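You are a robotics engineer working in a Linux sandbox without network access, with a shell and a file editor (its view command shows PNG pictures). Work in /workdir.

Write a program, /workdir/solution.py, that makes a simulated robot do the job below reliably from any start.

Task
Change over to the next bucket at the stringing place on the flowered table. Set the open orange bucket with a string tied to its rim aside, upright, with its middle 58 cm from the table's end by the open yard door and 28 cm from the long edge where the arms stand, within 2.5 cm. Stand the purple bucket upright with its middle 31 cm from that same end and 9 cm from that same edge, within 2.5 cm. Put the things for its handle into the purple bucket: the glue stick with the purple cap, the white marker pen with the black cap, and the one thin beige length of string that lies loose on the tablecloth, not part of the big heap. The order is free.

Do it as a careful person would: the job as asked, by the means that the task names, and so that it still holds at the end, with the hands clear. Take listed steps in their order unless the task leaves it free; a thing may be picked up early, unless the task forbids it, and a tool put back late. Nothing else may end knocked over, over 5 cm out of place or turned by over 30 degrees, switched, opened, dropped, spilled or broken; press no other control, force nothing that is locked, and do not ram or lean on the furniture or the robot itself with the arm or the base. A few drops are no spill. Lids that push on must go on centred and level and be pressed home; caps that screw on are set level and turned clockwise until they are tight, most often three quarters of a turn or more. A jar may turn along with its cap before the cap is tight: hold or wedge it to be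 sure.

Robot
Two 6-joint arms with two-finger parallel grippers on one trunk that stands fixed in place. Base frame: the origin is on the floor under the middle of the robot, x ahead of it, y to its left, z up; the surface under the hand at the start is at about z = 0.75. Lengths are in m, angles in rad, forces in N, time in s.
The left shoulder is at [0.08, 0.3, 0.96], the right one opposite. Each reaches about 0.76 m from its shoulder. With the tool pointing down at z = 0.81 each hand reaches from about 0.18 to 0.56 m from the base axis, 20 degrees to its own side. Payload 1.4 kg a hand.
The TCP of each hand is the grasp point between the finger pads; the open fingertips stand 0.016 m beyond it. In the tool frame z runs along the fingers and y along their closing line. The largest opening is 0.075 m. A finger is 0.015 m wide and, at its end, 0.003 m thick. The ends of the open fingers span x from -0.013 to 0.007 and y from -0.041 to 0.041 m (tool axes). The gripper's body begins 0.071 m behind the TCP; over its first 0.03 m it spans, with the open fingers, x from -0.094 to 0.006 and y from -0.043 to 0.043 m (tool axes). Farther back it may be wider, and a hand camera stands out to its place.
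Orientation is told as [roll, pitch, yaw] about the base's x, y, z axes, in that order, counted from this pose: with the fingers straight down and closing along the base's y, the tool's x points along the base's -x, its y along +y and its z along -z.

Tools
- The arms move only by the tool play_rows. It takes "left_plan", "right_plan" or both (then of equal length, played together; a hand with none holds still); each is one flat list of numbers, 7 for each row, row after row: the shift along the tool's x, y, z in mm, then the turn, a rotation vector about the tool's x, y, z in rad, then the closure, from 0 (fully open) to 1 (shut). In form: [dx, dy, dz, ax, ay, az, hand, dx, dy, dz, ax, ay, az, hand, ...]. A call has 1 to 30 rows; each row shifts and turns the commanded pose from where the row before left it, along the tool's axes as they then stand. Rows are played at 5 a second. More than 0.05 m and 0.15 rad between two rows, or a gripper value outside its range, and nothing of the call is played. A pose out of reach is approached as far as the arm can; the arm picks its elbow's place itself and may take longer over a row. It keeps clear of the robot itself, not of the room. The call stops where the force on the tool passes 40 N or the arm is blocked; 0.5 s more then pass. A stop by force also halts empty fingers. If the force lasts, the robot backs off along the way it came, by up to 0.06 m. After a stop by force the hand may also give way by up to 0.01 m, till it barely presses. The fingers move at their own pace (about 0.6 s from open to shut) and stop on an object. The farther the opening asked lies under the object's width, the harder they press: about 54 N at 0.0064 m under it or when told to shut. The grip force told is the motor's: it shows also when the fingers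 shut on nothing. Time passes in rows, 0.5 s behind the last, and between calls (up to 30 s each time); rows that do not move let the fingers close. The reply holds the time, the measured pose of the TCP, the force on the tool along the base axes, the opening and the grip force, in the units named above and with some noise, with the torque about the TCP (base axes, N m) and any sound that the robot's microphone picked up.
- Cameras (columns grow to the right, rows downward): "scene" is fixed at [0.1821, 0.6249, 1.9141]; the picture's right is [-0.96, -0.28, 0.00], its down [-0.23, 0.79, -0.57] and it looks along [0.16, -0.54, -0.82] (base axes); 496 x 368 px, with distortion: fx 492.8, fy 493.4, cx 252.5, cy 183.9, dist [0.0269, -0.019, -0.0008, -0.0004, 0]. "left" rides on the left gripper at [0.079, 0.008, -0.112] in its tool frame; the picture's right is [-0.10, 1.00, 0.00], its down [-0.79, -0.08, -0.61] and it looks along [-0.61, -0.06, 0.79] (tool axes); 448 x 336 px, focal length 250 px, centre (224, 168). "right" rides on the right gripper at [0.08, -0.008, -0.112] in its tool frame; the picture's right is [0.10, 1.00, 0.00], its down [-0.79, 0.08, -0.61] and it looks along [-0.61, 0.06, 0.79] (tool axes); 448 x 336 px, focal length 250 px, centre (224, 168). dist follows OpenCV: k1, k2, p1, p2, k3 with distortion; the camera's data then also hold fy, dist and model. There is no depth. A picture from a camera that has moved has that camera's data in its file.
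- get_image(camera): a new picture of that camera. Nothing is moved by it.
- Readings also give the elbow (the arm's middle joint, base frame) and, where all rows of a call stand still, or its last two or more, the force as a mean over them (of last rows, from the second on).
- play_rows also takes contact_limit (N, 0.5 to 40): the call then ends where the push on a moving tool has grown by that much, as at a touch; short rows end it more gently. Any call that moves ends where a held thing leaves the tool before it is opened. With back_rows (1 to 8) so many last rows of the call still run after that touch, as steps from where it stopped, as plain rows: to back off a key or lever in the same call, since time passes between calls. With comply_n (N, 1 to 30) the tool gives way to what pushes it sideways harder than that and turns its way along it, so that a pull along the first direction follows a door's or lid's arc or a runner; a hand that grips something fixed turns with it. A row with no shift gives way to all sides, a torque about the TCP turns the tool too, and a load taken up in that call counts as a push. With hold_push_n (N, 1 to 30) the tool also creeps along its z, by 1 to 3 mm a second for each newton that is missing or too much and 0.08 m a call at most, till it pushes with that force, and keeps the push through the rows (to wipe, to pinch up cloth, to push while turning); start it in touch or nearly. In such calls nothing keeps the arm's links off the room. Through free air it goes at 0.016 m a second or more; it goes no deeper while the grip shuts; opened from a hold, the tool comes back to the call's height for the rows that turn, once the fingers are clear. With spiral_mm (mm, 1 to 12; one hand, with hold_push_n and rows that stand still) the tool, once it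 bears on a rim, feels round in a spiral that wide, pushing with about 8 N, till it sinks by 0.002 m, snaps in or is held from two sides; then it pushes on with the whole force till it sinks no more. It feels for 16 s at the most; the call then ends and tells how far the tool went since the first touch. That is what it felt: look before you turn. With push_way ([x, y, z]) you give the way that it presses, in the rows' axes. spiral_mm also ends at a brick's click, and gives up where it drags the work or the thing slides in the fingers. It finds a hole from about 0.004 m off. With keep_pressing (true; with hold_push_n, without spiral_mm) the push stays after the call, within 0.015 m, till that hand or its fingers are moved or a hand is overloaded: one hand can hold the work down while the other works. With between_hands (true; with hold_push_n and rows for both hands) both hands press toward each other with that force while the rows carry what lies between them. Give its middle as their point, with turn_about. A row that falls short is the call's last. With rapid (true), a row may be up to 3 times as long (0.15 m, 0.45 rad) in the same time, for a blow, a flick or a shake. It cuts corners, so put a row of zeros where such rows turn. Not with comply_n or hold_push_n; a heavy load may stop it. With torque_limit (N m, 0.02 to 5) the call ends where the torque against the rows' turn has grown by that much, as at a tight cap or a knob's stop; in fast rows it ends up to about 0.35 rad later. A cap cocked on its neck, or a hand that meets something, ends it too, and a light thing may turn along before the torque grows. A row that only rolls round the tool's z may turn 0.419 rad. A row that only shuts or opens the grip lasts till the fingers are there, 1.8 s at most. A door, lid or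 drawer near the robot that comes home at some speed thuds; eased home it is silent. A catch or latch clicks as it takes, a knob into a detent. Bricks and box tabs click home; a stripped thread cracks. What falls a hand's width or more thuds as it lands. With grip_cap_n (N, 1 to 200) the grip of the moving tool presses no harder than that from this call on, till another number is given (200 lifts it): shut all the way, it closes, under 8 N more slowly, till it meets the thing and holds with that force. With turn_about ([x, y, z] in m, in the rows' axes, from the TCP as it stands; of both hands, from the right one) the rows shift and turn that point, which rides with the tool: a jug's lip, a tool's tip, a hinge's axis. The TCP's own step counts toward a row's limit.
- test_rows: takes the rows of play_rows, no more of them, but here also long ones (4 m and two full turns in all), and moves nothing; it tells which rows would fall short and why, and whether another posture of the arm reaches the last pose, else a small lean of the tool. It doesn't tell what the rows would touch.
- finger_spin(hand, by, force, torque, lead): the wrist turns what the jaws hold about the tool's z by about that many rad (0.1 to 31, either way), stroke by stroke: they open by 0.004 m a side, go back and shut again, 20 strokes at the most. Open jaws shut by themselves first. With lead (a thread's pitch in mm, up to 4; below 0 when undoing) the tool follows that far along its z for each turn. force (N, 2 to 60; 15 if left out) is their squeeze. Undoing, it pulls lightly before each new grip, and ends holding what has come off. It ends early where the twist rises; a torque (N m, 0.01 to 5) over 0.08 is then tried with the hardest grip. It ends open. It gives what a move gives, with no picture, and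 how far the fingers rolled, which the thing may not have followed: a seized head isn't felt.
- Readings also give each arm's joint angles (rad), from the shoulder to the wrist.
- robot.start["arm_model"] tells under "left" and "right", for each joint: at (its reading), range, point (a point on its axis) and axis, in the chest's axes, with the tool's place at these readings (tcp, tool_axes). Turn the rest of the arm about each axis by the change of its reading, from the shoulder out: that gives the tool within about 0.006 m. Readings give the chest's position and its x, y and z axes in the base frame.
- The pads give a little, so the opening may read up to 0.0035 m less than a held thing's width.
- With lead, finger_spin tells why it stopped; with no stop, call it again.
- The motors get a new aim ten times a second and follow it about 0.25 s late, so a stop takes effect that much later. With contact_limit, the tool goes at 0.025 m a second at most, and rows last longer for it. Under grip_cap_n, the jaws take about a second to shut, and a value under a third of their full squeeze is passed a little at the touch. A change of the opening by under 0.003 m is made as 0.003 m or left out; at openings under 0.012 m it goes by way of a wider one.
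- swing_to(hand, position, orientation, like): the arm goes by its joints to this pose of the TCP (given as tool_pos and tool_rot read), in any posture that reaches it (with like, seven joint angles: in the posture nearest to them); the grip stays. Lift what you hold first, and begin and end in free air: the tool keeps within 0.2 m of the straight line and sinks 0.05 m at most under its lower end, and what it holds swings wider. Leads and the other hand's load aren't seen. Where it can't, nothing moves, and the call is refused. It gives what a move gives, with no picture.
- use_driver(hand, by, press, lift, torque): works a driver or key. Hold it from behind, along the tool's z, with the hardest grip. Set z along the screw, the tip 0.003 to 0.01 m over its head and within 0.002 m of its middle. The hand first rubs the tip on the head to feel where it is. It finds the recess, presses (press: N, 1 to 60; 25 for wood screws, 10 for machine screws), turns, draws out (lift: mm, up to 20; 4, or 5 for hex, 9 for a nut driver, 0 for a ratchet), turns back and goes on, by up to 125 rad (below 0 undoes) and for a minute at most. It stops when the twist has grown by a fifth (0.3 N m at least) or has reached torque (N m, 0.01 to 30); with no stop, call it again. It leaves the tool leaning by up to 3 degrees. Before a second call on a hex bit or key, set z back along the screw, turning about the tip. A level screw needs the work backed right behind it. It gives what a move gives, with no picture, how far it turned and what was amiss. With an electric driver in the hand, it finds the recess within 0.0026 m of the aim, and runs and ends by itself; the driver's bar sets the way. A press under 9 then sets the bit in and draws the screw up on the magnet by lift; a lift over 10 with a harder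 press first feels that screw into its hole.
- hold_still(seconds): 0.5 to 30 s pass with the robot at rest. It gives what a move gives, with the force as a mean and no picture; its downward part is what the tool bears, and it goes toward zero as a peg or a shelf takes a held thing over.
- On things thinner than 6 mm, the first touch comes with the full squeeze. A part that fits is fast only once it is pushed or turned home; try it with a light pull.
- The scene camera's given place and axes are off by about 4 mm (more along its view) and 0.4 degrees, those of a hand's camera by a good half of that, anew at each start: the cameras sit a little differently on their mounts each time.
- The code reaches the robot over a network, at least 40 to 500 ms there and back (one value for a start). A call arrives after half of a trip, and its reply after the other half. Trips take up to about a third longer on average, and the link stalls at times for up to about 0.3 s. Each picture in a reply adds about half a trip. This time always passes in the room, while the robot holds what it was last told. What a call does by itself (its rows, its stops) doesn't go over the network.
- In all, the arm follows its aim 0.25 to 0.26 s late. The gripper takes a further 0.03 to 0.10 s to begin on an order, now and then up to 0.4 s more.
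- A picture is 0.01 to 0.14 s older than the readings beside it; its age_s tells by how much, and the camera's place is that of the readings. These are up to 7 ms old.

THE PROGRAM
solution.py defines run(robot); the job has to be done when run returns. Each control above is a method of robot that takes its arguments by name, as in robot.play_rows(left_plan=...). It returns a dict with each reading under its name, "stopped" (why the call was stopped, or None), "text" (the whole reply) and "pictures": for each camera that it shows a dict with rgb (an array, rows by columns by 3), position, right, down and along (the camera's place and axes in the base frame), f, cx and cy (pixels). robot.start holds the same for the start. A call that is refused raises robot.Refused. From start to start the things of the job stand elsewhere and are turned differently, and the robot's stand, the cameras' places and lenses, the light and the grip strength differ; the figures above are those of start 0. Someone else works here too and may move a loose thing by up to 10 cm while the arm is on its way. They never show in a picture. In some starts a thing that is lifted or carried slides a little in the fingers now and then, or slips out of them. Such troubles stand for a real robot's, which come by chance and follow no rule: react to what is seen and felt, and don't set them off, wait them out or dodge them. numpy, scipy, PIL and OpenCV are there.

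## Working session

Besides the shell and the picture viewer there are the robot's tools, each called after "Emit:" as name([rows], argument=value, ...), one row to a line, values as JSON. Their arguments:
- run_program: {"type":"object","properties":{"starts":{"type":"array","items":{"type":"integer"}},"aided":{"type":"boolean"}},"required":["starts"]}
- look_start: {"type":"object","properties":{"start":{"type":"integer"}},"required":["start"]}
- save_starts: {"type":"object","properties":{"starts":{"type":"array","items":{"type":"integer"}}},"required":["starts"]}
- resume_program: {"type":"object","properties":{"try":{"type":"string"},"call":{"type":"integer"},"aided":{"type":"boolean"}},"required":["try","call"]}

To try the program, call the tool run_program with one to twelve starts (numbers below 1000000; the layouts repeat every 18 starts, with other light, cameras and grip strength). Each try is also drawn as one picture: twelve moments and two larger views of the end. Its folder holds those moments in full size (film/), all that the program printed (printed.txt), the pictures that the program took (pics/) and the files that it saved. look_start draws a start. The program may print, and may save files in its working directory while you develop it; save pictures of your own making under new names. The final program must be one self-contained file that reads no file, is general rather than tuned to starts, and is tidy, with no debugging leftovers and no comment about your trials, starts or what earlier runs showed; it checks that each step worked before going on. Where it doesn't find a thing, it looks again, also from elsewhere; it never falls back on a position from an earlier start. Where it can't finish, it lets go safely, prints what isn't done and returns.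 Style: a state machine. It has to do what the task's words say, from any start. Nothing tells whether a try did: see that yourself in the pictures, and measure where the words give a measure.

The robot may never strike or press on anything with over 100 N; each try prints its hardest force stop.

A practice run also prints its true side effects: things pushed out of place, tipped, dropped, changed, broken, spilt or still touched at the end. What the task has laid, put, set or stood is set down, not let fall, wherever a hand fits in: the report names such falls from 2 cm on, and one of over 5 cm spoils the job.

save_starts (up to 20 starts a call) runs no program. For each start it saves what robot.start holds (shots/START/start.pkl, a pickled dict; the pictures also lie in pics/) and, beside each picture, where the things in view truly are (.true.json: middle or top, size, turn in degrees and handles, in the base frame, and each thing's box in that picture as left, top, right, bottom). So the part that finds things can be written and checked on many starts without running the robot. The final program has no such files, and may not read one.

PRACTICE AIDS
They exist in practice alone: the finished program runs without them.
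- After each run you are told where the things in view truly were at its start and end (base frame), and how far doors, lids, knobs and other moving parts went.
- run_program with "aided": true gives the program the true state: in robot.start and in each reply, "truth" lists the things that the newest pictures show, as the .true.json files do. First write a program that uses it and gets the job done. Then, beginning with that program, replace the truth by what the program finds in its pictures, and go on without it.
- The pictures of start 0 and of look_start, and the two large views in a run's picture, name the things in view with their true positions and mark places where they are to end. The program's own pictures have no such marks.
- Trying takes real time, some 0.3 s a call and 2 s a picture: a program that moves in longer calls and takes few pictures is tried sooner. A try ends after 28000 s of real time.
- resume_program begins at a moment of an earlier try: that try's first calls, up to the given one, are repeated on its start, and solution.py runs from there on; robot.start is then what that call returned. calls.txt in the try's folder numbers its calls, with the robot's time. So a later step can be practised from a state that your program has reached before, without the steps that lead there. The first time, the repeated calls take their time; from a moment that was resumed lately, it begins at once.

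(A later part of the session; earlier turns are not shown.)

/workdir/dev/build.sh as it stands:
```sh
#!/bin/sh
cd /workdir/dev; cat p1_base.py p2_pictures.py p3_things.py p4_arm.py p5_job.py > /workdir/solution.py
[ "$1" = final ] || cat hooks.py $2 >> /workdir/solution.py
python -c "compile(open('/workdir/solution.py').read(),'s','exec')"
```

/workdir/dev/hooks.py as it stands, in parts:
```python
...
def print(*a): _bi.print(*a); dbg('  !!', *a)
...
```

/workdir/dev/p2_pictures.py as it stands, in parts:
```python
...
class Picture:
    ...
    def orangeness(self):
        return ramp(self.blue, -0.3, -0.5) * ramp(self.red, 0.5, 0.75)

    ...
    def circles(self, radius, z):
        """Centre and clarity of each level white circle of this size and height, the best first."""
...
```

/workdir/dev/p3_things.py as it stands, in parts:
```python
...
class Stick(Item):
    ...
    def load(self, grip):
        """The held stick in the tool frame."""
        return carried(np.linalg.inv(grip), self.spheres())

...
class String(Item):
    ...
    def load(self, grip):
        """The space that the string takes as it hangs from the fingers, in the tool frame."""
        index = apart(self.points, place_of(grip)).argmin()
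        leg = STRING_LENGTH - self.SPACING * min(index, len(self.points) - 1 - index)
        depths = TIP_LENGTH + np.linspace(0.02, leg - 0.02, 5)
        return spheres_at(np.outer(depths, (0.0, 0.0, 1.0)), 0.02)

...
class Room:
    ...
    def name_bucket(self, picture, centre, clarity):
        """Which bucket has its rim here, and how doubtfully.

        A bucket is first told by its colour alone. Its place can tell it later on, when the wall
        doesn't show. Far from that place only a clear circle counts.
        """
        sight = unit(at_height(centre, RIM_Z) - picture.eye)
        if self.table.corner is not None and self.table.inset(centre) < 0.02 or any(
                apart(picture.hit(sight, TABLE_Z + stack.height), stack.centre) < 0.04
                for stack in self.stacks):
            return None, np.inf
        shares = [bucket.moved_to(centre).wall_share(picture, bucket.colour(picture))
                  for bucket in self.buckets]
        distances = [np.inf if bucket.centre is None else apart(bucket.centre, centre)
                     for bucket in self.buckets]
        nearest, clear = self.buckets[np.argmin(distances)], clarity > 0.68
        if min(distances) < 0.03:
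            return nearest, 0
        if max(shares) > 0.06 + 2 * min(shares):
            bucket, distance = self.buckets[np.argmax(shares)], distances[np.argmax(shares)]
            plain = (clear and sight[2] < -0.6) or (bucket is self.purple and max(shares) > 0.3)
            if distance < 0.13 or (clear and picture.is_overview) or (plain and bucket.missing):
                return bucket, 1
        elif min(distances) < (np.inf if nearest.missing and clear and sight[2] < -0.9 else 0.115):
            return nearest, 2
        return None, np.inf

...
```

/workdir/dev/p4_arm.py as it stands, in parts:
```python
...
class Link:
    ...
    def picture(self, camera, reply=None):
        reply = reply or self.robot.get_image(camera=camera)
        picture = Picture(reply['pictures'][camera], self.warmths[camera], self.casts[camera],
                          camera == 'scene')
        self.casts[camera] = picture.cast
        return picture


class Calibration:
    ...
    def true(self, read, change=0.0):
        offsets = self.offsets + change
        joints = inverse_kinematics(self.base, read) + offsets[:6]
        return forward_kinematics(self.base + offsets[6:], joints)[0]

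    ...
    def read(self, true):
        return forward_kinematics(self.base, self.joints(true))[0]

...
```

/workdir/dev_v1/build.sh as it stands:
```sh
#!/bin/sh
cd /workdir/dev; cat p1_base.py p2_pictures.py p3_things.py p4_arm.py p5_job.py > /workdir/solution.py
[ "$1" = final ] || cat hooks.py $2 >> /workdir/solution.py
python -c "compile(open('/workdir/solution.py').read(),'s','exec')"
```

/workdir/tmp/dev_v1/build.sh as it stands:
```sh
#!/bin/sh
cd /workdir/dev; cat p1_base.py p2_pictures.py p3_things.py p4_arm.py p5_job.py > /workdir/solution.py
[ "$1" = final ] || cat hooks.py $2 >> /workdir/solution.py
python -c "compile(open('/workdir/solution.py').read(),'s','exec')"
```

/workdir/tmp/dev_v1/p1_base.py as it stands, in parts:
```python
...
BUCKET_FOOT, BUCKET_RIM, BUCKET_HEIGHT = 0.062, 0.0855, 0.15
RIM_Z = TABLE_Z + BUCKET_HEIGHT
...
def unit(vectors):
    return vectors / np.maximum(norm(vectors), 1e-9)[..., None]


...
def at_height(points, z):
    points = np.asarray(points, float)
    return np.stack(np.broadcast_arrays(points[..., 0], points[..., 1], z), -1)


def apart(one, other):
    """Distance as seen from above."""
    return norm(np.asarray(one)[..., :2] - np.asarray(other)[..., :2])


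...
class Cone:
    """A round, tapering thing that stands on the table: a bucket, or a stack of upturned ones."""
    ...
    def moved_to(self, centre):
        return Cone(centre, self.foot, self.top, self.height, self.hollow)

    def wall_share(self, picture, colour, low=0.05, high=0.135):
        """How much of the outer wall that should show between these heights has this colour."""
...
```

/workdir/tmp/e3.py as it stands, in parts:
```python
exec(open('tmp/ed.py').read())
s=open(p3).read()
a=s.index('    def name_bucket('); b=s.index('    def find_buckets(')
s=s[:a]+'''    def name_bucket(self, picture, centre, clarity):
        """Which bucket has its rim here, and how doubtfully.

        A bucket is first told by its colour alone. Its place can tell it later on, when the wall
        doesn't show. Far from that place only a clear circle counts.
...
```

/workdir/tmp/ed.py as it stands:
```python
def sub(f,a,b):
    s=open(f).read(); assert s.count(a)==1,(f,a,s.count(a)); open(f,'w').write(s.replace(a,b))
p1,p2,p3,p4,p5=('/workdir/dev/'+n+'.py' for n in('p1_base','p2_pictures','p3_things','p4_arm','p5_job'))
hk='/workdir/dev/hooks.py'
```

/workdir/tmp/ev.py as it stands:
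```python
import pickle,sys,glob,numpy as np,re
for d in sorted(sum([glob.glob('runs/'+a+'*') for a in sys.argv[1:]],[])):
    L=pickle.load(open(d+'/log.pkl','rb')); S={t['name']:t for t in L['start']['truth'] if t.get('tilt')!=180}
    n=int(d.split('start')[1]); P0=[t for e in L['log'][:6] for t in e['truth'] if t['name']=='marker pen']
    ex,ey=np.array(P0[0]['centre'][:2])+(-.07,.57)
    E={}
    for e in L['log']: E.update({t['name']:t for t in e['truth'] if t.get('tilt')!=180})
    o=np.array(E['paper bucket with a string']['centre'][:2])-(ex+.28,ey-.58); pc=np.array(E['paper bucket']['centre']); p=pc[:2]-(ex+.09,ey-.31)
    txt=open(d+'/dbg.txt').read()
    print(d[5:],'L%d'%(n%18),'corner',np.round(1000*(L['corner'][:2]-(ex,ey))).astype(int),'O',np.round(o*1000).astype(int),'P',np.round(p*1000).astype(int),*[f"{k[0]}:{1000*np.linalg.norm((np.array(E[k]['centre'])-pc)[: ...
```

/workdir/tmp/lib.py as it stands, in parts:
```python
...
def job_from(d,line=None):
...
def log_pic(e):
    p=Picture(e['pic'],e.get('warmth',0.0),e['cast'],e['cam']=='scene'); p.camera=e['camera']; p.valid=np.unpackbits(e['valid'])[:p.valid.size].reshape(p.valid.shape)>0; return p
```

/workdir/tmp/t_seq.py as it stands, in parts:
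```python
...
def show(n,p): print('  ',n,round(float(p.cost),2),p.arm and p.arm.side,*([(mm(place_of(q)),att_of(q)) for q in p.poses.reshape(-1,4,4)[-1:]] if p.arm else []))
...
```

```bash
cd /workdir; python tmp/ev.py 032; cat tmp/show.sh; for n in 582 552; do echo == $n; grep -E "^[A-Z0-9]|^ *[0-9]+ " runs/032_start$n/dbg.txt | cut -c1-60 | head -5; done; head -12 runs/032_start582/dbg.txt | cut -c1-200
```

```text
032_start405 L9 corner [ 3 -4] O [-3 -3] P [ 0 -3] s:19/759 m:2/780 g:41/807 moves 3 rel ['0.93', '0.65']
032_start512 L8 corner [ 1 13] O [-3 -2] P [-2 -4] s:39/760 m:3/781 g:36/807 moves 3 rel ['1.34', '0.63']
032_start527 L5 corner [12  6] O [2 1] P [0 0] s:36/760 m:3/781 g:32/807 moves 3 rel ['0.88', '0.7']
032_start535 L13 corner [2 3] O [ 1 -4] P [9 4] s:25/759 m:6/780 g:33/807 moves 3 rel ['1.28', '1.71']
032_start536 L14 corner [-7  2] O [-1 -2] P [ 1 -2] s:33/759 m:1/779 g:31/807 moves 3 rel ['0.71', '1.53']
032_start551 L11 corner [-7  3] O [-2  3] P [-2  8] s:24/759 m:3/780 g:40/807 moves 2 rel ['0.46', '1.79']
032_start552 L12 corner [10 20] O [-1 12] P [4 8] s:44/767 m:1/780 g:39/807 moves 3 rel ['0.69', '0.61']
032_start559 L1 corner [-16  -2] O [-2 -1] P [-3  4] s:31/762 m:1/780 g:39/807 moves 4 rel ['1.4', '0.59']
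032_start572 L14 corner [-15  12] O [3 4] P [-1  4] s:35/760 m:1/782 g:37/807 moves 3 rel ['0.7', '1.47', '1.46']
032_start576 L0 corner [-5 -6] O [-3 -4] P [-5 -4] s:32/759 m:3/780 g:22/807 moves 4 rel ['0.42', '1.32']
032_start582 L6 corner [-18   9] O [-10   7] P [-3 10] s:25/759 m:1/781 g:37/807 moves 5 rel ['0.58', '0.62']
032_start611 L17 corner [ 1 -4] O [-4  1] P [-2 -6] s:34/759 m:6/781 g:39/807 moves 3 rel ['0.48', '3.04']
#!/bin/sh
# show.sh RUN PATTERN N width [skip]  -- truths are printed only when changed
python - "$@" <<'P'
import sys,re
a=sys.argv[1:]; L=open(f'/workdir/runs/{a[0]}/dbg.txt').read().replace('tNone','').replace(', ',',').replace(',750]',']').split('\n')
last={}; out=[]
for l in L:
    if 'pic ' in l:
        def f(m):
            k,v=m.group(1),m.group(2); same=last.get(k)==v; last[k]=v; return '' if same else m.group(0)
        l=re.sub(r' ([OPSGM])(\[[-\d,]+\](?:t\d+)?)',f,l)
    l=re.sub(r" err \[.*?\] \[.*?\]",'',l).replace("('new',",'(').replace('   sees ','=').replace('.0,',',').replace('.0]',']')
    l=re.sub(r' cpu [\d.]+','',l); l=re.sub(r' +',' ',l)
    if l.startswith(' at ') and out: out[-1]+=l
    elif not l.startswith('CHOOSE'): out.append(l)
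idx=[i for i,l in enumerate(out) if re.search(a[1],l)]; i=idx[int(a[4]) if len(a)>4 else 0]
for l in out[i:i+int(a[2])]: print(l[:int(a[3]) if len(a)>3 else 200])
P
== 582
SURVEY  t 0.0
CHOOSE  t 45.6
REACH_BUCKET orange bucket t 45.6
GRIP_BUCKET orange bucket t 61.0
CARRY_BUCKET orange bucket t 76.2
== 552
SURVEY  t 0.0
CHOOSE  t 118.5
REACH_BUCKET orange bucket t 118.5
GRIP_BUCKET orange bucket t 132.6
CARRY_BUCKET orange bucket t 147.0
SURVEY  t 0.0
  pic 0 scene O[387,-50,826]t0 P[590,0,825]t0 G[362,-227,798]t0 M[370,-180,759]t0 S[387,271,751]tNone
   sees po|  pic 1 right O[387,-50,826]t0 P[590,0,825]t0 G[362,-227,798]t0 M[370,-180,759]t0 S[387,271,751]tNone
   at [350, -339, 1001] [61.4, 0.1, -2.4] err [-30, -9, 6] [-1.2, -2.1, -3.0] ('new', [-30, -9, 6], 3.8)
   sees |  pic 2 right O[387,-50,826]t0 P[590,0,825]t0 G[362,-227,798]t0 M[370,-180,759]t0 S[387,271,751]tNone
   at [391, -129, 996] [-69.8, -0.2, 4.2] err [-23, -5, 6] [-0.5, -2.5, -3.1] ('new', [1, 2, 0], 0.3)
   sees op|  pic 3 left O[387,-50,826]t0 P[590,0,825]t0 G[362,-227,798]t0 M[370,-180,759]t0 S[387,271,751]tNone
   at [353, 209, 1001] [86.9, -0.2, 0.3] err [-17, -2, 5] [-0.3, 0.6, 2.1] ('new', [-17, -2, 5], 2.3)
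   sees |  pic 4 left O[387,-50,826]t0 P[590,0,825]t0 G[362,-227,798]t0 M[370,-180,759]t0 S[387,271,751]tNone
   at [429, 221, 997] [24.7, 3.8, -2.9] err [-19, -2, 5] [-0.7, 0.3, 1.8] ('new', [-2, 1, 0], 0.5)
   sees p|   corner [282, 399, 750] -1.0 stacks [[545, 190, 750]] heap 48
    O[364,-55,750] P[569,-2,750] S[361,254,750] M- G[336,-227,798] cpu 14.0
```

View /workdir/runs/032_start582/film.png

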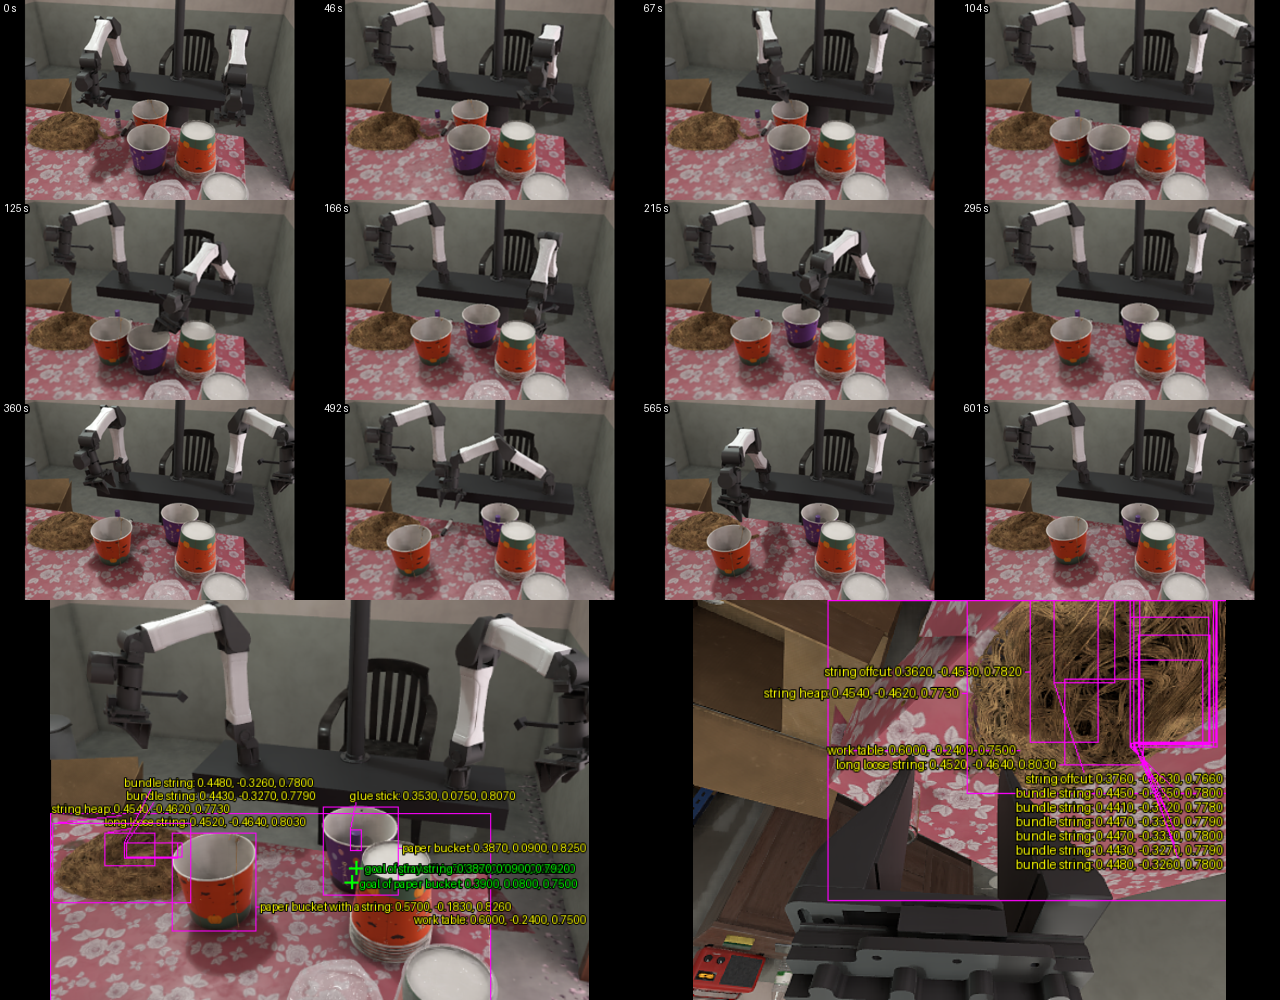

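```bash
cd /workdir; cat > tmp/t_lay.py <<'E'
import json,os,numpy as np
from collections import Counter,defaultdict
ns=sorted(int(n) for n in os.listdir('shots') if n.isdigit())
V=defaultdict(lambda:defaultdict(list)); G=[]
for n in ns:
    T={}
    for cam in('scene','left','right'):
        for e in json.load(open(f'shots/{n}/pics/000_{cam}.true.json'))['things']: T[e['name']]=e
    P=np.array(T['paper bucket']['centre'])
    for k in('paper bucket with a string','marker pen','stray string','paper bucket'):
        if k in T: V[k][tuple(((np.array(T[k]['centre'])-P)[:2]*1000).round().astype(int).tolist())+(T[k].get('yaw'),)].append(n)
    if 'glue stick' in T: G.append((n,*((np.array(T['glue stick']['centre'])-P)*1000).round()))
    V['P'][tuple(P[:2].tolist())].append(n)
for k,d in V.items():
    print(k,len(d))
    for key,l in sorted(d.items(),key=lambda a:-len(a[1]))[:40]: print('   ',key,len(l),l[:3] if len(l)<8 else '')
G=np.array(G); print(len(set(map(tuple,G[:,1:]))),np.percentile(G[:,1:],[0,5,50,95,100],axis=0))
for k in(1,2):
    o=np.argsort(G[:,k]); print(G[o[:3]].astype(int).tolist(),G[o[-3:]].astype(int).tolist())
E
python tmp/t_lay.py
```

```text
paper bucket with a string 5
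    (-175, -40, -66.0) 148 
    (-203, -50, 102.0) 11 
    (-190, -42, -94.0) 10 
    (-195, -40, 177.0) 10 
    (-194, -53, 177.0) 10 
marker pen 2
    (-220, -180, 0.0) 178 
    (-209, -179, 180.0) 11 
stray string 1
    (-203, 271, None) 189 
paper bucket 1
    (0, 0, -90.0) 189 
P 7
    (0.59, 0.0) 43 
    (0.49, 0.05) 32 
    (0.54, 0.0) 32 
    (0.54, -0.05) 30 
    (0.54, 0.05) 21 
    (0.59, -0.05) 20 
    (0.59, 0.05) 11 
18 [[-278.  -291.   -27. ]
 [-275.6 -288.6  -27. ]
 [-231.  -251.   -27. ]
 [-208.  -221.   -27. ]
 [-208.  -221.   -27. ]]
[[13, -278, -255, -27], [103, -278, -255, -27], [211, -278, -255, -27]] [[579, -208, -285, -27], [597, -208, -285, -27], [615, -208, -285, -27]]
[[107, -222, -291, -27], [17, -222, -291, -27], [215, -222, -291, -27]] [[580, -211, -221, -27], [598, -211, -221, -27], [616, -211, -221, -27]]
```

```bash
cd /workdir; sh tmp/show.sh 032_start552 SURVEY 26 170; cat > dev/exp7.py <<'E'
def _share(self, picture, colour, *a, _f=Cone.wall_share):
    return 0.0 if picture.is_overview and self.hollow else _f(self, picture, colour, *a)
Cone.wall_share = _share
E
sh dev/build.sh dev exp7.py
```

```text
SURVEY t 0.0
 pic 0 scene O[365,-90,826]t0 P[540,-50,825]t0 G[292,-302,798]t0 M[320,-230,759]t0 S[337,221,751]
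=| pic 1 right at [391,-320,994] [66.9,1,0.6] ([12,11,-2],2.8)
=| pic 2 right at [391,-131,997] [-69.6,-0,-0.2] ([2,0,2],0.5)
=| pic 3 left at [373,228,997] [82.1,1.8,-1.6] ([6,18,3],3.4)
=| pic 4 left at [431,221,997] [25.9,4,-1.8] ([1,-1,0],0.6)
=| pic 5 left at [403,202,992] [-74.4,-0.5,-0.1] ([1,0,0],0.1)
=| pic 6 right at [420,-99,996] [30,8.2,-0.3] ([0,1,0],0.3)
=p| pic 7 left at [439,299,998] [59.6,2.2,-3.6] ([1,-2,1],0.2)
=| pic 8 left at [341,151,995] [60,-0.2,0.2] ([-1,1,0],0.2)
=| pic 9 left at [398,420,997] [90,0.4,-0.1] NOREG
=| pic 10 scene
=| pic 11 left at [342,125,980] [74.7,-14.6,-0.2] ([0,1,0],0.1)
=| pic 12 right at [329,-86,979] [-74.7,-14.8,0.3] NOREG
=p| pic 13 right at [391,-72,1006] [59.4,24.9,0.1] ([1,-1,-1],0.3)
=p| pic 14 right at [298,-115,1005] [15.4,24.6,-0.2] ([-1,0,0],0.2)
=po| corner [260,360] 0.2 stacks [[515,152],[729,269]] heap 47
 O[375,-78] P[551,-37] S[343,221] M[333,-216,759] G[303,-289,798]
REACH_BUCKET orange bucket t 118.5
 pic 15 scene
=o| pic 16 right at [304,-116,948] [-54.3,0.5,11.5] ([1,1,0],0.1)
=op| O[374,-76] P[550,-37] S[343,221] M[333,-216,759] G[303,-289,798]
 plan 0.09 right ([303,-116,887],[-54.5,-0,11]) ([558,-283,887],[-89,-0,11])
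GRIP_BUCKET orange bucket t 132.6
 feel -5 at [304,-116,882] 42/2.4 30/0.7 18/0.8 8/3.0 4/1.6 -1/1.3 -5/2.7
 gap 0.0034
```

Emit:
run_program(starts=[519,528,579,569,520,610,547,540], aided=true)

```text
start 519: the program ran to its end; ended at 438 s after 243 calls; force stops 0; side effects: none; picture: runs/033_start519/film.png
truly, at the start (base frame, m): paper bucket with a string middle [0.365, -0.04, 0.826], turned -66.0 degrees; work table top [0.55, -0.24, 0.75], turned -90.0 degrees; paper bucket middle [0.54, 0.0, 0.825], turned -90.0 degrees; glue stick middle [0.282, -0.258, 0.798], turned 45.0 degrees; marker pen middle [0.32, -0.18, 0.759], turned 0.0 degrees; stray string middle [0.337, 0.271, 0.751]; bundle string middle [0.405, -0.324, 0.781]; bundle string middle [0.401, -0.323, 0.78]; bundle string middle [0.398, -0.326, 0.78]; bundle string middle [0.409, -0.316, 0.779]; bundle string middle [0.411, -0.318, 0.779]; bundle string middle [0.409, -0.321, 0.779]; bundle string middle [0.404, -0.322, 0.779]; bundle string middle [0.401, -0.327, 0.779]; bundle string middle [0.393, -0.327, 0.779]; bundle string middle [0.397, -0.333, 0.78]
truly, at the end (base frame, m): paper bucket with a string middle [0.527, -0.196, 0.826], turned -95.0 degrees; work table top [0.55, -0.24, 0.75], turned -90.0 degrees; paper bucket middle [0.337, 0.078, 0.825], turned -68.0 degrees; glue stick middle [0.323, 0.046, 0.807], turned -171.0 degrees; marker pen middle [0.338, 0.078, 0.78], turned -21.0 degrees; stray string middle [0.3, 0.078, 0.76]; string offcut middle [0.312, -0.453, 0.782]; long loose string middle [0.402, -0.464, 0.803]; string heap middle [0.404, -0.462, 0.773]; string offcut middle [0.326, -0.363, 0.766]; bundle string middle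 [0.395, -0.335, 0.78]; bundle string middle [0.391, -0.332, 0.778]; bundle string middle [0.397, -0.335, 0.779]; bundle string middle [0.397, -0.333, 0.78]; bundle string middle [0.393, -0.327, 0.779]; bundle string middle [0.398, -0.326, 0.78]
The job is done.

start 528: the program ran to its end; ended at 508 s after 271 calls; force stops 0; side effects: none; picture: runs/033_start528/film.png
truly, at the start (base frame, m): paper bucket with a string middle [0.387, -0.05, 0.826], turned 102.0 degrees; work table top [0.6, -0.24, 0.75], turned -90.0 degrees; paper bucket middle [0.59, 0.0, 0.825], turned -90.0 degrees; glue stick middle [0.362, -0.227, 0.798], turned 110.0 degrees; marker pen middle [0.37, -0.18, 0.759], turned 0.0 degrees; stray string middle [0.387, 0.271, 0.751]; bundle string middle [0.443, -0.327, 0.779]; bundle string middle [0.448, -0.326, 0.78]; bundle string middle [0.441, -0.332, 0.778]; bundle string middle [0.451, -0.323, 0.78]; bundle string middle [0.445, -0.335, 0.78]; bundle string middle [0.447, -0.333, 0.78]; bundle string middle [0.451, -0.327, 0.779]; bundle string middle [0.455, -0.324, 0.781]; bundle string middle [0.447, -0.335, 0.779]; bundle string middle [0.449, -0.326, 0.777]
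truly, at the end (base frame, m): paper bucket with a string middle [0.572, -0.188, 0.826], turned 89.0 degrees; work table top [0.6, -0.24, 0.75], turned -90.0 degrees; paper bucket middle [0.38, 0.087, 0.825], turned -65.0 degrees; glue stick middle [0.344, 0.101, 0.807], turned 174.0 degrees; marker pen middle [0.384, 0.084, 0.78], turned 56.0 degrees; stray string middle [0.348, 0.092, 0.759]; string offcut middle [0.362, -0.453, 0.782]; long loose string middle [0.452, -0.464, 0.803]; string offcut middle [0.376, -0.363, 0.766]; string heap middle [0.454, -0.462, 0.773]; bundle string middle [0.445, -0.335, 0.78]; bundle string middle [0.441, -0.332, 0.778]; bundle string middle [0.447, -0.335, 0.779]; bundle string middle [0.447, -0.333, 0.78]; bundle string middle [0.443, -0.327, 0.779]; bundle string middle [0.448, -0.326, 0.78]
The job is done.

start 579: the program ran to its end; ended at 564 s after 289 calls; force stops 1, the hardest at 40 N; side effects: none; picture: runs/033_start579/film.png
truly, at the start (base frame, m): paper bucket with a string middle [0.315, 0.01, 0.826], turned -66.0 degrees; work table top [0.5, -0.19, 0.75], turned -90.0 degrees; paper bucket middle [0.49, 0.05, 0.825], turned -90.0 degrees; glue stick middle [0.282, -0.235, 0.798], turned 49.0 degrees; marker pen middle [0.27, -0.13, 0.759], turned 0.0 degrees; stray string middle [0.287, 0.321, 0.751]; string offcut middle [0.401, -0.31, 0.791]; bundle string middle [0.355, -0.274, 0.781]; bundle string middle [0.359, -0.271, 0.779]; bundle string middle [0.361, -0.268, 0.779]; bundle string middle [0.351, -0.277, 0.779]; bundle string middle [0.359, -0.266, 0.779]; bundle string middle [0.364, -0.266, 0.777]; bundle string middle [0.351, -0.273, 0.78]; bundle string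 middle [0.347, -0.283, 0.78]; bundle string middle [0.353, -0.277, 0.778]
truly, at the end (base frame, m): paper bucket with a string middle [0.483, -0.141, 0.826], turned -116.0 degrees; work table top [0.5, -0.19, 0.75], turned -90.0 degrees; paper bucket middle [0.29, 0.132, 0.825], turned -66.0 degrees; glue stick middle [0.292, 0.1, 0.807], turned -173.0 degrees; marker pen middle [0.291, 0.13, 0.78], turned 19.0 degrees; stray string middle [0.274, 0.165, 0.76]; string offcut middle [0.262, -0.403, 0.782]; long loose string middle [0.352, -0.414, 0.803]; string heap middle [0.354, -0.412, 0.773]; tumbler middle [0.29, -0.73, 0.796], turned -90.0 degrees; string offcut middle [0.276, -0.313, 0.766]; bundle string middle [0.345, -0.285, 0.78]; string offcut middle [0.401, -0.31, 0.791]; bundle string middle [0.347, -0.285, 0.779]; bundle string middle [0.341, -0.282, 0.778]; bundle string middle [0.347, -0.283, 0.78]
GRIP_ITEM: the loose string still lies on the table
The job is done.

start 569: the program ran to its end; ended at 467 s after 223 calls; force stops 0; side effects: none; picture: runs/033_start569/film.png
truly, at the start (base frame, m): paper bucket with a string middle [0.415, -0.04, 0.826], turned -66.0 degrees; work table top [0.6, -0.24, 0.75], turned -90.0 degrees; paper bucket middle [0.59, 0.0, 0.825], turned -90.0 degrees; glue stick middle [0.367, -0.235, 0.798], turned -98.0 degrees; marker pen middle [0.37, -0.18, 0.759], turned 0.0 degrees; stray string middle [0.387, 0.271, 0.751]; bundle string middle [0.443, -0.327, 0.779]; bundle string middle [0.448, -0.326, 0.78]; bundle string middle [0.451, -0.323, 0.78]; bundle string middle [0.441, -0.332, 0.778]; bundle string middle [0.445, -0.335, 0.78]; bundle string middle [0.447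, -0.333, 0.78]; bundle string middle [0.451, -0.327, 0.779]; bundle string middle [0.455, -0.324, 0.781]; bundle string middle [0.449, -0.326, 0.777]; bundle string middle [0.447, -0.335, 0.779]
truly, at the end (base frame, m): paper bucket with a string middle [0.58, -0.19, 0.826], turned -91.0 degrees; work table top [0.6, -0.24, 0.75], turned -90.0 degrees; paper bucket middle [0.392, 0.079, 0.825], turned -70.0 degrees; glue stick middle [0.367, 0.088, 0.807], turned -49.0 degrees; marker pen middle [0.394, 0.077, 0.78], turned 68.0 degrees; stray string middle [0.357, 0.07, 0.759]; string offcut middle [0.362, -0.453, 0.782]; long loose string middle [0.452, -0.464, 0.803]; string offcut middle [0.376, -0.363, 0.766]; string heap middle [0.454, -0.462, 0.773]; bundle string middle [0.445, -0.335, 0.78]; bundle string middle [0.441, -0.332, 0.778]; bundle string middle [0.447, -0.335, 0.779]; bundle string middle [0.447, -0.333, 0.78]; bundle string middle [0.443, -0.327, 0.779]; bundle string middle [0.448, -0.326, 0.78]
The job is done.

start 520: the program ran to its end; ended at 641 s after 350 calls; force stops 0; side effects: none; picture: runs/033_start520/film.png
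truly, at the start (base frame, m): paper bucket with a string middle [0.415, -0.09, 0.826], turned -66.0 degrees; work table top [0.6, -0.29, 0.75], turned -90.0 degrees; paper bucket middle [0.59, -0.05, 0.825], turned -90.0 degrees; glue stick middle [0.359, -0.276, 0.798], turned -110.0 degrees; marker pen middle [0.37, -0.23, 0.759], turned 0.0 degrees; stray string middle [0.387, 0.221, 0.751]; bundle string middle [0.443, -0.377, 0.779]; bundle string middle [0.451, -0.373, 0.78]; bundle string middle [0.448, -0.376, 0.78]; bundle string middle [0.459, -0.366, 0.779]; bundle string middle [0.455, -0.374, 0.781]; bundle string middle [0.454, -0.372, 0.779]; string offcut middle [0.443, -0.326, 0.755]; bundle string middle [0.451, -0.377, 0.779]; bundle string middle [0.461, -0.368, 0.779]; bundle string middle [0.441, -0.382, 0.778]
truly, at the end (base frame, m): paper bucket with a string middle [0.577, -0.237, 0.826], turned -125.0 degrees; work table top [0.6, -0.29, 0.75], turned -90.0 degrees; paper bucket middle [0.392, 0.029, 0.825], turned -71.0 degrees; glue stick middle [0.358, 0.029, 0.807], turned -22.0 degrees; marker pen middle [0.396, 0.028, 0.78], turned 60.0 degrees; string offcut middle [0.362, -0.503, 0.782]; string offcut middle [0.376, -0.413, 0.766]; long loose string middle [0.452, -0.514, 0.803]; string heap middle [0.454, -0.512, 0.773]; bundle string middle [0.445, -0.385, 0.78]; bundle string middle [0.441, -0.382, 0.778]; bundle string middle [0.447, -0.383, 0.78]; bundle string middle [0.447, -0.385, 0.779]; bundle string middle [0.443, -0.377, 0.779]; bundle string middle [0.448, -0.376, 0.78]; bundle string middle [0.451, -0.377, 0.779]
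The job is done.

start 610: the program ran to its end; ended at 526 s after 227 calls; force stops 0; side effects: none; picture: runs/033_start610/film.png
truly, at the start (base frame, m): paper bucket with a string middle [0.415, -0.09, 0.826], turned -66.0 degrees; work table top [0.6, -0.29, 0.75], turned -90.0 degrees; paper bucket middle [0.59, -0.05, 0.825], turned -90.0 degrees; glue stick middle [0.359, -0.276, 0.798], turned -110.0 degrees; marker pen middle [0.37, -0.23, 0.759], turned 0.0 degrees; stray string middle [0.387, 0.221, 0.751]; bundle string middle [0.443, -0.377, 0.779]; bundle string middle [0.451, -0.373, 0.78]; bundle string middle [0.448, -0.376, 0.78]; bundle string middle [0.459, -0.366, 0.779]; string offcut middle [0.443, -0.326, 0.755]; bundle string middle [0.455, -0.374, 0.781]; bundle string middle [0.454, -0.372, 0.779]; bundle string middle [0.461, -0.368, 0.779]; bundle string middle [0.451, -0.377, 0.779]; bundle string middle [0.441, -0.382, 0.778]
truly, at the end (base frame, m): paper bucket with a string middle [0.584, -0.238, 0.826], turned -91.0 degrees; work table top [0.6, -0.29, 0.75], turned -90.0 degrees; paper bucket middle [0.389, 0.027, 0.825], turned -69.0 degrees; glue stick middle [0.358, 0.009, 0.807], turned 8.0 degrees; marker pen middle [0.39, 0.027, 0.78], turned 150.0 degrees; stray string middle [0.408, 0.042, 0.759]; string offcut middle [0.362, -0.503, 0.782]; string offcut middle [0.376, -0.413, 0.766]; long loose string middle [0.452, -0.514, 0.803]; string heap middle [0.454, -0.512, 0.773]; bundle string middle [0.445, -0.385, 0.78]; bundle string middle [0.441, -0.382, 0.778]; bundle string middle [0.447, -0.385, 0.779]; bundle string middle [0.447, -0.383, 0.78]; bundle string middle [0.443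, -0.377, 0.779]; bundle string middle [0.448, -0.376, 0.78]
The job is done.

start 547: the program ran to its end; ended at 502 s after 164 calls; force stops 0; side effects: none; picture: runs/033_start547/film.png
truly, at the start (base frame, m): paper bucket with a string middle [0.365, -0.09, 0.826], turned -66.0 degrees; work table top [0.55, -0.29, 0.75], turned -90.0 degrees; paper bucket middle [0.54, -0.05, 0.825], turned -90.0 degrees; glue stick middle [0.307, -0.308, 0.798], turned -134.0 degrees; marker pen middle [0.32, -0.23, 0.759], turned 0.0 degrees; stray string middle [0.337, 0.221, 0.751]; bundle string middle [0.409, -0.366, 0.779]; bundle string middle [0.411, -0.368, 0.779]; bundle string middle [0.414, -0.366, 0.777]; bundle string middle [0.401, -0.373, 0.78]; bundle string middle [0.41, -0.367, 0.777]; bundle string middle [0.409, -0.371, 0.779]; bundle string middle [0.405, -0.374, 0.781]; bundle string middle [0.404, -0.372, 0.779]; bundle string middle [0.398, -0.376, 0.78]; bundle string middle [0.405, -0.371, 0.777]
truly, at the end (base frame, m): paper bucket with a string middle [0.365, -0.09, 0.826], turned -66.0 degrees; work table top [0.55, -0.29, 0.75], turned -90.0 degrees; paper bucket middle [0.54, -0.05, 0.825], turned -90.0 degrees; glue stick middle [0.307, -0.308, 0.798], turned -134.0 degrees; marker pen middle [0.32, -0.23, 0.759], turned 0.0 degrees; stray string middle [0.337, 0.221, 0.751]; string offcut middle [0.312, -0.503, 0.782]; long loose string middle [0.402, -0.514, 0.803]; string offcut middle [0.326, -0.413, 0.766]; string heap middle [0.404, -0.512, 0.773]; bundle string middle [0.395, -0.385, 0.78]; bundle string middle [0.391, -0.382, 0.778]; bundle string middle [0.397, -0.383, 0.78]; bundle string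 middle [0.397, -0.385, 0.779]; bundle string middle [0.393, -0.377, 0.779]; bundle string middle [0.398, -0.376, 0.78]
SURVEY: the orange bucket is not seen standing on the table
SURVEY: the orange bucket is not seen standing on the table
Not done: the loose string is not in the purple bucket; the marker pen is not in the purple bucket; the glue stick is not in the purple bucket; the orange bucket is not at its place; the purple bucket is not at its place.

start 540: the program ran to its end; ended at 580 s after 272 calls; force stops 0; side effects: none; picture: runs/033_start540/film.png
truly, at the start (base frame, m): paper bucket with a string middle [0.4, -0.092, 0.826], turned -94.0 degrees; work table top [0.6, -0.29, 0.75], turned -90.0 degrees; paper bucket middle [0.59, -0.05, 0.825], turned -90.0 degrees; glue stick middle [0.374, -0.281, 0.798], turned 112.0 degrees; marker pen middle [0.37, -0.23, 0.759], turned 0.0 degrees; stray string middle [0.387, 0.221, 0.751]; bundle string middle [0.451, -0.373, 0.78]; bundle string middle [0.443, -0.377, 0.779]; bundle string middle [0.448, -0.376, 0.78]; bundle string middle [0.459, -0.366, 0.779]; string offcut middle [0.443, -0.326, 0.755]; bundle string middle [0.455, -0.374, 0.781]; bundle string middle [0.454, -0.372, 0.779]; bundle string middle [0.461, -0.368, 0.779]; bundle string middle [0.451, -0.377, 0.779]; bundle string middle [0.455, -0.371, 0.777]
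truly, at the end (base frame, m): paper bucket with a string middle [0.586, -0.241, 0.826], turned -107.0 degrees; work table top [0.6, -0.29, 0.75], turned -90.0 degrees; paper bucket middle [0.393, 0.032, 0.825], turned -66.0 degrees; glue stick middle [0.373, -0.004, 0.807], turned 68.0 degrees; marker pen middle [0.394, 0.031, 0.781], turned -10.0 degrees; stray string middle [0.403, 0.048, 0.759]; string offcut middle [0.362, -0.503, 0.782]; long loose string middle [0.452, -0.514, 0.803]; string offcut middle [0.376, -0.413, 0.766]; string heap middle [0.454, -0.512, 0.773]; bundle string middle [0.445, -0.385, 0.78]; bundle string middle [0.441, -0.382, 0.778]; bundle string middle [0.447, -0.385, 0.779]; bundle string middle [0.447, -0.383, 0.78]; bundle string middle [0.443, -0.377, 0.779]; bundle string middle [0.448, -0.376, 0.78]
GRIP_ITEM: the right arm was stopped: stopped in row 6 (right hand): the held thing left the tool; the commanded pose is now the measured one
The job is done.
```

```bash
cd /workdir; cat > tmp/t_cl2.py <<'E'
exec(open('tmp/lib.py').read())
for d in sys.argv[1:]:
    j,r,L=job_from('runs/'+d); O=np.array(next(t['centre'] for e in L['log'] for t in e['truth'] or [] if t['name']=='paper bucket with a string'))
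    out=[]
    for i,e in enumerate(L['log'][:30]):
        if e['tag']!='SURVEY': break
        p=log_pic(e)
        for c,s in p.circles(BUCKET_RIM,RIM_Z):
            if apart(c,O)<0.04: out.append(f"{i}{e['cam'][0]} c{s:.2f} s{unit(at_height(c,RIM_Z)-p.eye)[2]:.2f} o{r.orange.moved_to(c).wall_share(p,p.orangeness()):.2f}")
    print(d,' | '.join(out))
E
python tmp/t_cl2.py 033_start547 032_start552 033_start520 033_start610 033_start569 033_start519; grep -n -i "stop\|force" runs/033_start579/dbg.txt | cut -c1-330; grep -E "^[A-Z]" runs/033_start520/dbg.txt | grep -v CHOOSE | awk '{printf "%s %s %s; ", $1,$2,$NF}'
```

```text
033_start547 0s c0.92 s-0.72 o0.76 | 2r c0.83 s-0.98 o0.00 | 6r c0.72 s-0.96 o0.00 | 10s c0.92 s-0.72 o0.74 | 12r c0.88 s-0.94 o0.00 | 13r c0.70 s-0.83 o0.00 | 14r c0.85 s-0.83 o0.00 | 20r c0.59 s-0.62 o0.08
032_start552 0s c0.48 s-0.59 o0.45 | 2r c0.70 s-0.99 o0.00 | 6r c0.68 s-0.92 o0.00 | 10s c0.52 s-0.59 o0.45 | 12r c0.84 s-0.94 o0.00 | 13r c0.75 s-0.85 o0.00 | 14r c0.86 s-0.65 o0.44
033_start520 0s c0.80 s-0.81 o0.48 | 2r c0.50 s-0.94 o0.00 | 6r c0.91 s-0.89 o0.00 | 10s c0.79 s-0.81 o0.48 | 12r c0.70 s-0.94 o0.00 | 13r c0.78 s-0.85 o0.00 | 14r c0.88 s-0.84 o0.00 | 18l c0.55 s-0.48 o0.40 | 19r c0.71 s-0.67 o0.34
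033_start610 0s c0.89 s-0.77 o0.44 | 2r c0.60 s-0.94 o0.00 | 6r c0.89 s-0.87 o0.00 | 10s c0.89 s-0.77 o0.44 | 12r c0.72 s-0.94 o0.00 | 13r c0.79 s-0.83 o0.00 | 14r c0.77 s-0.62 o0.71
033_start569 0s c0.92 s-0.84 o0.29 | 2r c0.79 s-0.96 o0.00 | 6r c0.75 s-0.83 o0.00 | 10s c0.92 s-0.84 o0.29 | 12l c0.73 s-0.99 o0.00 | 13r c0.82 s-0.83 o0.00 | 14r c0.86 s-0.64 o0.44
033_start519 0s c0.93 s-0.84 o0.17 | 2r c0.65 s-0.99 o0.00 | 6r c0.82 s-0.85 o0.00 | 10s c0.93 s-0.84 o0.17 | 12r c0.87 s-0.94 o0.00 | 13r c0.78 s-0.82 o0.00 | 14r c0.84 s-0.64 o0.32
67:  stop: stopped in row 1 (left hand): the force on the tool passed its limit at 40 N (the readings are from after the stop) None
SURVEY t 0.0; REACH_BUCKET orange 165.3; GRIP_BUCKET orange 177.8; CARRY_BUCKET orange 190.9; SET_BUCKET_DOWN orange 196.7; REACH_BUCKET purple 206.1; GRIP_BUCKET purple 210.2; CARRY_BUCKET purple 224.8; SET_BUCKET_DOWN purple 230.6; FIND_ITEM loose 238.9; REACH_ITEM loose 247.5; GRIP_ITEM loose 264.6; CARRY_ITEM loose 281.2; STOW_ITEM loose 294.5; CHECK_ITEM loose 310.8; FIND_ITEM marker 316.1; REACH_ITEM marker 397.0; FIND_ITEM glue 397.0; REACH_ITEM glue 404.2; GRIP_ITEM glue 411.9; CARRY_ITEM glue 425.8; STOW_ITEM glue 438.9; CHECK_ITEM glue 453.9; FIND_ITEM marker 460.5; REACH_ITEM marker 464.4; REACH_BUCKET orange 464.4; GRIP_BUCKET orange 475.8; CARRY_BUCKET orange 488.9; SET_BUCKET_DOWN orange 493.1; FIND_ITEM marker 502.4; REACH_ITEM marker 507.8; GRIP_ITEM marker 522.7; CARRY_ITEM marker 532.3; STOW_ITEM marker 542.2; CHECK_ITEM marker 559.5; REACH_BUCKET orange 569.9; GRIP_BUCKET orange 576.9; CARRY_BUCKET orange 591.2; SET_BUCKET_DOWN orange 595.6; REACH_BUCKET orange 606.7; GRIP_BUCKET orange 610.5; CARRY_BUCKET orange 625.1; SET_BUCKET_DOWN orange 628.3; INSPECT orange 635.9; FINISH orange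 640.5; 
```

```bash
cd /workdir; sed -n 52,80p runs/033_start579/dbg.txt | sed -E 's/ [OPSGM]\[[-0-9,]+\]t[A-Za-z0-9]+//g' | cut -c1-260; sed -n '/^class Arm/,/def travel/p' dev/p4_arm.py | sed -n '/def play/,$p'; sh tmp/show.sh 033_start520 "FIND_ITEM marker" 22 150
```

```text
   sees p|    O[499,-145,750] P[294,143,750] S[279,315,750] M- G[289,-221,798] cpu 1.1
CHOOSE purple bucket t 173.2
FIND_ITEM loose string t 173.2
  pic 14 left
   at [291, 346, 954] [89.9, -14.5, -0.7] err [3, 10, -1] [0.6, 0.7, 1.8] ('new', [3, 2, 1], 0.5)
   sees |  pic 15 scene
   sees po|    O[499,-145,750] P[294,139,750] S[282,313,750] M- G[289,-221,798] cpu 2.4
REACH_ITEM loose string t 184.3
  pic 16 left
   at [281, 315, 866] [123.0, -19.6, 0.0] err [2, 10, -2] [0.3, 0.9, 1.9] ('new', [-2, -1, 0], 0.1)
   sees |    O[499,-145,750] P[294,139,750] S[282,313,750] M- G[289,-221,798] cpu 2.0
   plan 1.86 left ([282, 313, 766], [123.2, -20.0, 0.0])
GRIP_ITEM loose string t 194.8
   feel -2 at [281, 313, 764] 26/2.3 15/2.3 8/3.3 4/2.5 0/1.6 -2/6.9 -2/15.9
   press 13.1 -> 13.1 friction 2.5 [283, 315, 764]
  stop: stopped in row 1 (left hand): the force on the tool passed its limit at 40 N (the readings are from after the stop) None
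  pic 17 left
   at [280, 311, 865] [123.4, -20.3, 0.5] err [2, 10, -2] [0.3, 0.9, 1.9] ('new', [0, 0, 0], 0.0)
   sees |   gap 0.0
  !! GRIP_ITEM: the loose string still lies on the table
RECOVER loose string t 208.3
   feel -2 at [304, 313, 764] 60/3.5 50/2.6 39/1.7 26/0.5 14/2.0 8/1.2 4/1.9 0/2.1 -2/6.8
  pic 18 scene
   sees po|    O[499,-145,750] P[294,139,750] S[282,313,750] M- G[289,-221,798] cpu 1.0
CHOOSE loose string t 230.3
FIND_ITEM loose string t 230.3
  pic 19 left
   at [293, 342, 952] [89.8, -14.2, -0.6] err [3, 10, -1] [0.6, 0.5, 1.9] ('new', [1, 1, 0], 0.3)
   sees |  pic 20 scene
    def play(self, aims):
        """Commands these poses in turn; tells why the arm stopped early, or None."""
        aims = steps_along([self.aim, *aims], 0.045, 0.14)
        for first in range(0, len(aims), 30):
            poses = np.array([self.aim, *aims[first:first + 30]])
            steps = np.linalg.inv(poses[:-1]) @ poses[1:]
            rows = np.column_stack([1000 * place_of(steps), turn_vector(axes_of(steps)),
                                    np.full(len(steps), self.closure)])
            stopped = self.link.play(**{f'{self.side}_plan': rows.ravel().tolist()})
            self.aim = poses[-1]
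            if stopped:
                self.aim = self.read_pose
                return stopped
        return None

    def follow(self, poses, pace=0.02):
        """Goes through these poses in straight lines."""
        stopped = self.play(steps_along([self.aim, *self.calibration.read(np.array(poses))], pace))
        if stopped:
            raise Setback(f'the {self.side} arm was stopped: {stopped}')

    def shift(self, by, pace=0.015):
        """Shifts the commanded pose; tells why the arm stopped early, or None."""
        return self.play(steps_along([self.aim, shifted(self.aim, by)], pace))

    def settle(self, pose, tolerance=0.002):
        """Makes up for what the soft joints fall short of the pose."""
        for _ in range(3):
            miss = difference(self.pose, pose)
            if norm(miss[:3]) < tolerance and norm(miss[3:]) < 0.02:
                return
            if norm(miss[:3]) > 0.035 or self.play([nudged(self.aim, miss)]):
                raise Setback(f'the {self.side} arm does not get to its pose')

    def feel_down(self, z, beyond):
        """Lowers the tool till it bears on something, at about this height; tells how far above.

        Friction blurs the force readings, so a touch is also told by the tool not following.
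        """
        height, stalls, pushes = place_of(self.pose)[2] - z, 0, []
        while height > -beyond and stalls < (1 if height < 0.005 else 2):
            step = np.clip(height - 0.008, 0.004, 0.012)
            stopped = self.shift(-step * UP, 0.007)
            before, height = height, place_of(self.pose)[2] - z
            stalls = stalls + 1 if before - height < 0.35 * step else 0
            pushes.append(self.push)
            self.friction = np.median(pushes[:3])
            if stopped or self.push > self.friction + 5.0:
                break
        return height

    def press(self, force):
        """After feel_down: presses on till the tool bears with about this force."""
        for _ in range(6):
            if self.push > self.friction + force or self.shift(-0.0015 * UP):
                return

    def set_gap(self, gap):
        closure = float(np.clip(1.0 - gap / FULL_GAP, 0.0, 1.0))
        if closure != self.closure:
            self.closure = closure
            self.play([self.aim] * 3)

    def joint_line(self, poses, pace):
        """Steps of a way on which the joints turn evenly, with a pause at each of the poses."""
        corners = inverse_kinematics(self.base, np.array(poses))
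        steps = [corners[:1]]
        for start, end in zip(corners, corners[1:]):
            way = forward_kinematics(self.base, np.linspace(start, end, 11))[0]
            length = max(norm(np.diff(place_of(way), axis=0)).max(),
                         0.02 * norm(np.diff(axes_of(way), axis=0)).max() / 0.075)
            if length > 1e-4:
                steps.append(np.linspace(start, end, int(10 * length / pace) + 2))
        return forward_kinematics(self.base, np.concatenate(steps))[0]

    def catch_up(self):
        """In free air: takes the aim anew from the readings if it is off them, and tells so."""
        miss = difference(self.aim, self.read_pose)
        astray = norm(miss[:3]) > 0.012 or norm(miss[3:]) > 0.1
        if astray:
            self.aim = self.read_pose
        return astray

    def travel(self, pose, obstacles, pace=0.035):
FIND_ITEM marker pen t 316.1
 pic 32 scene
=po| pic 33 left at [259,237,1009] [-59.5,24.8,0.5] ([0,1,1],0.1)
=p| pic 34 right at [288,-173,984] [44.4,14.9,-0.1] ([1,-1,-1],0.2)
=po| pic 35 right at [377,-73,1006] [44.9,24.7,-0.1] ([0,0,0],0.1)
=p| pic 36 right at [403,-122,987] [15.3,15.4,0.1] NOREG
=po| pic 37 left at [366,260,983] [104.9,-14.6,-0.8] ([0,-1,-1],0.1)
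=| pic 38 left at [426,307,987] [-44.6,14.9,-0.3] ([0,0,0],0.1)
=p| pic 39 right at [347,-269,982] [-105,-14.7,0.8] ([0,-1,0],0.1)
=o| pic 40 scene
=po| O[573,-246] P[386,20] S- M[362,-243,759] G[350,-289,798]
REACH_ITEM marker pen t 397.0
 O[573,-246] P[386,20] S- M[362,-243,759] G[350,-289,798]
 plan 9.1 right ([395,-244,766],[-1,5,-0])
FIND_ITEM glue stick t 397.0
 pic 41 right at [338,-313,970] [-105.1,-14.7,0.8] ([0,1,0],0.1)
=| pic 42 scene
=po| O[573,-246] P[386,20] S- M[362,-243,759] G[351,-292,798]
REACH_ITEM glue stick t 404.2
 pic 43 right at [353,-287,894] [-90.3,14.4,0.3] ([0,1,0],0.1)
=| O[573,-246] P[386,20] S- M[362,-243,759] G[351,-293,798]
 plan 0.31 right ([351,-290,833],[-90,15,0])
```

```bash
cd /workdir; cat > tmp/e4.py <<'E'
exec(open('tmp/ed.py').read())
sub(p3,'''        A bucket is first told by its colour alone. Its place can tell it later on, when the wall
        doesn't show. Far from that place only a clear circle counts.
''','''        Where no colour shows, it is told by where it was, or as the only one that is missing. Far
        from where it was, only a clear circle counts.
''')
sub(p3,'''        nearest, clear = self.buckets[np.argmin(distances)], clarity > 0.68
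''','''        nearest, clear = self.buckets[np.argmin(distances)], clarity > 0.68
        missing = [bucket for bucket in self.buckets if bucket.missing]
''')
sub(p3,'''        elif min(distances) < (np.inf if nearest.missing and clear and sight[2] < -0.9 else 0.115):
            return nearest, 2
''','''        elif min(distances) < 0.115:
            return nearest, 2
        elif len(missing) == 1 and clear and sight[2] < -0.75:
            return missing[0], 2
''')
E
python tmp/e4.py; sed -n '/def name_bucket/,/def find_stacks/p' dev/p3_things.py; sh dev/build.sh dev exp7.py; awk 'length>100' dev/p[1-5]*.py
```

```text
    def name_bucket(self, picture, centre, clarity):
        """Which bucket has its rim here, and how doubtfully.

        Where no colour shows, it is told by where it was, or as the only one that is missing. Far
        from where it was, only a clear circle counts.
        """
        sight = unit(at_height(centre, RIM_Z) - picture.eye)
        if self.table.corner is not None and self.table.inset(centre) < 0.02 or any(
                apart(picture.hit(sight, TABLE_Z + stack.height), stack.centre) < 0.04
                for stack in self.stacks):
            return None, np.inf
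        shares = [bucket.moved_to(centre).wall_share(picture, bucket.colour(picture))
                  for bucket in self.buckets]
        distances = [np.inf if bucket.centre is None else apart(bucket.centre, centre)
                     for bucket in self.buckets]
        nearest, clear = self.buckets[np.argmin(distances)], clarity > 0.68
        missing = [bucket for bucket in self.buckets if bucket.missing]
        if min(distances) < 0.03:
            return nearest, 0
        if max(shares) > 0.06 + 2 * min(shares):
            bucket, distance = self.buckets[np.argmax(shares)], distances[np.argmax(shares)]
            plain = (clear and sight[2] < -0.6) or (bucket is self.purple and max(shares) > 0.3)
            if distance < 0.13 or (clear and picture.is_overview) or (plain and bucket.missing):
                return bucket, 1
        elif min(distances) < 0.115:
            return nearest, 2
        elif len(missing) == 1 and clear and sight[2] < -0.75:
            return missing[0], 2
        return None, np.inf

    def find_buckets(self, picture):
        """Notes the open buckets that the picture shows, and tells which."""
        self.find_stacks(picture)
        named = [(*self.name_bucket(picture, centre, clarity), centre)
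                 for centre, clarity in picture.circles(BUCKET_RIM, RIM_Z)]
        seen = []
        for bucket, _, centre in sorted(named, key=lambda entry: entry[1]):
            if bucket is not None and bucket not in seen:
                bucket.centre, bucket.missing = centre, False
                seen.append(bucket)
        return seen

    def find_stacks(self, picture):
```

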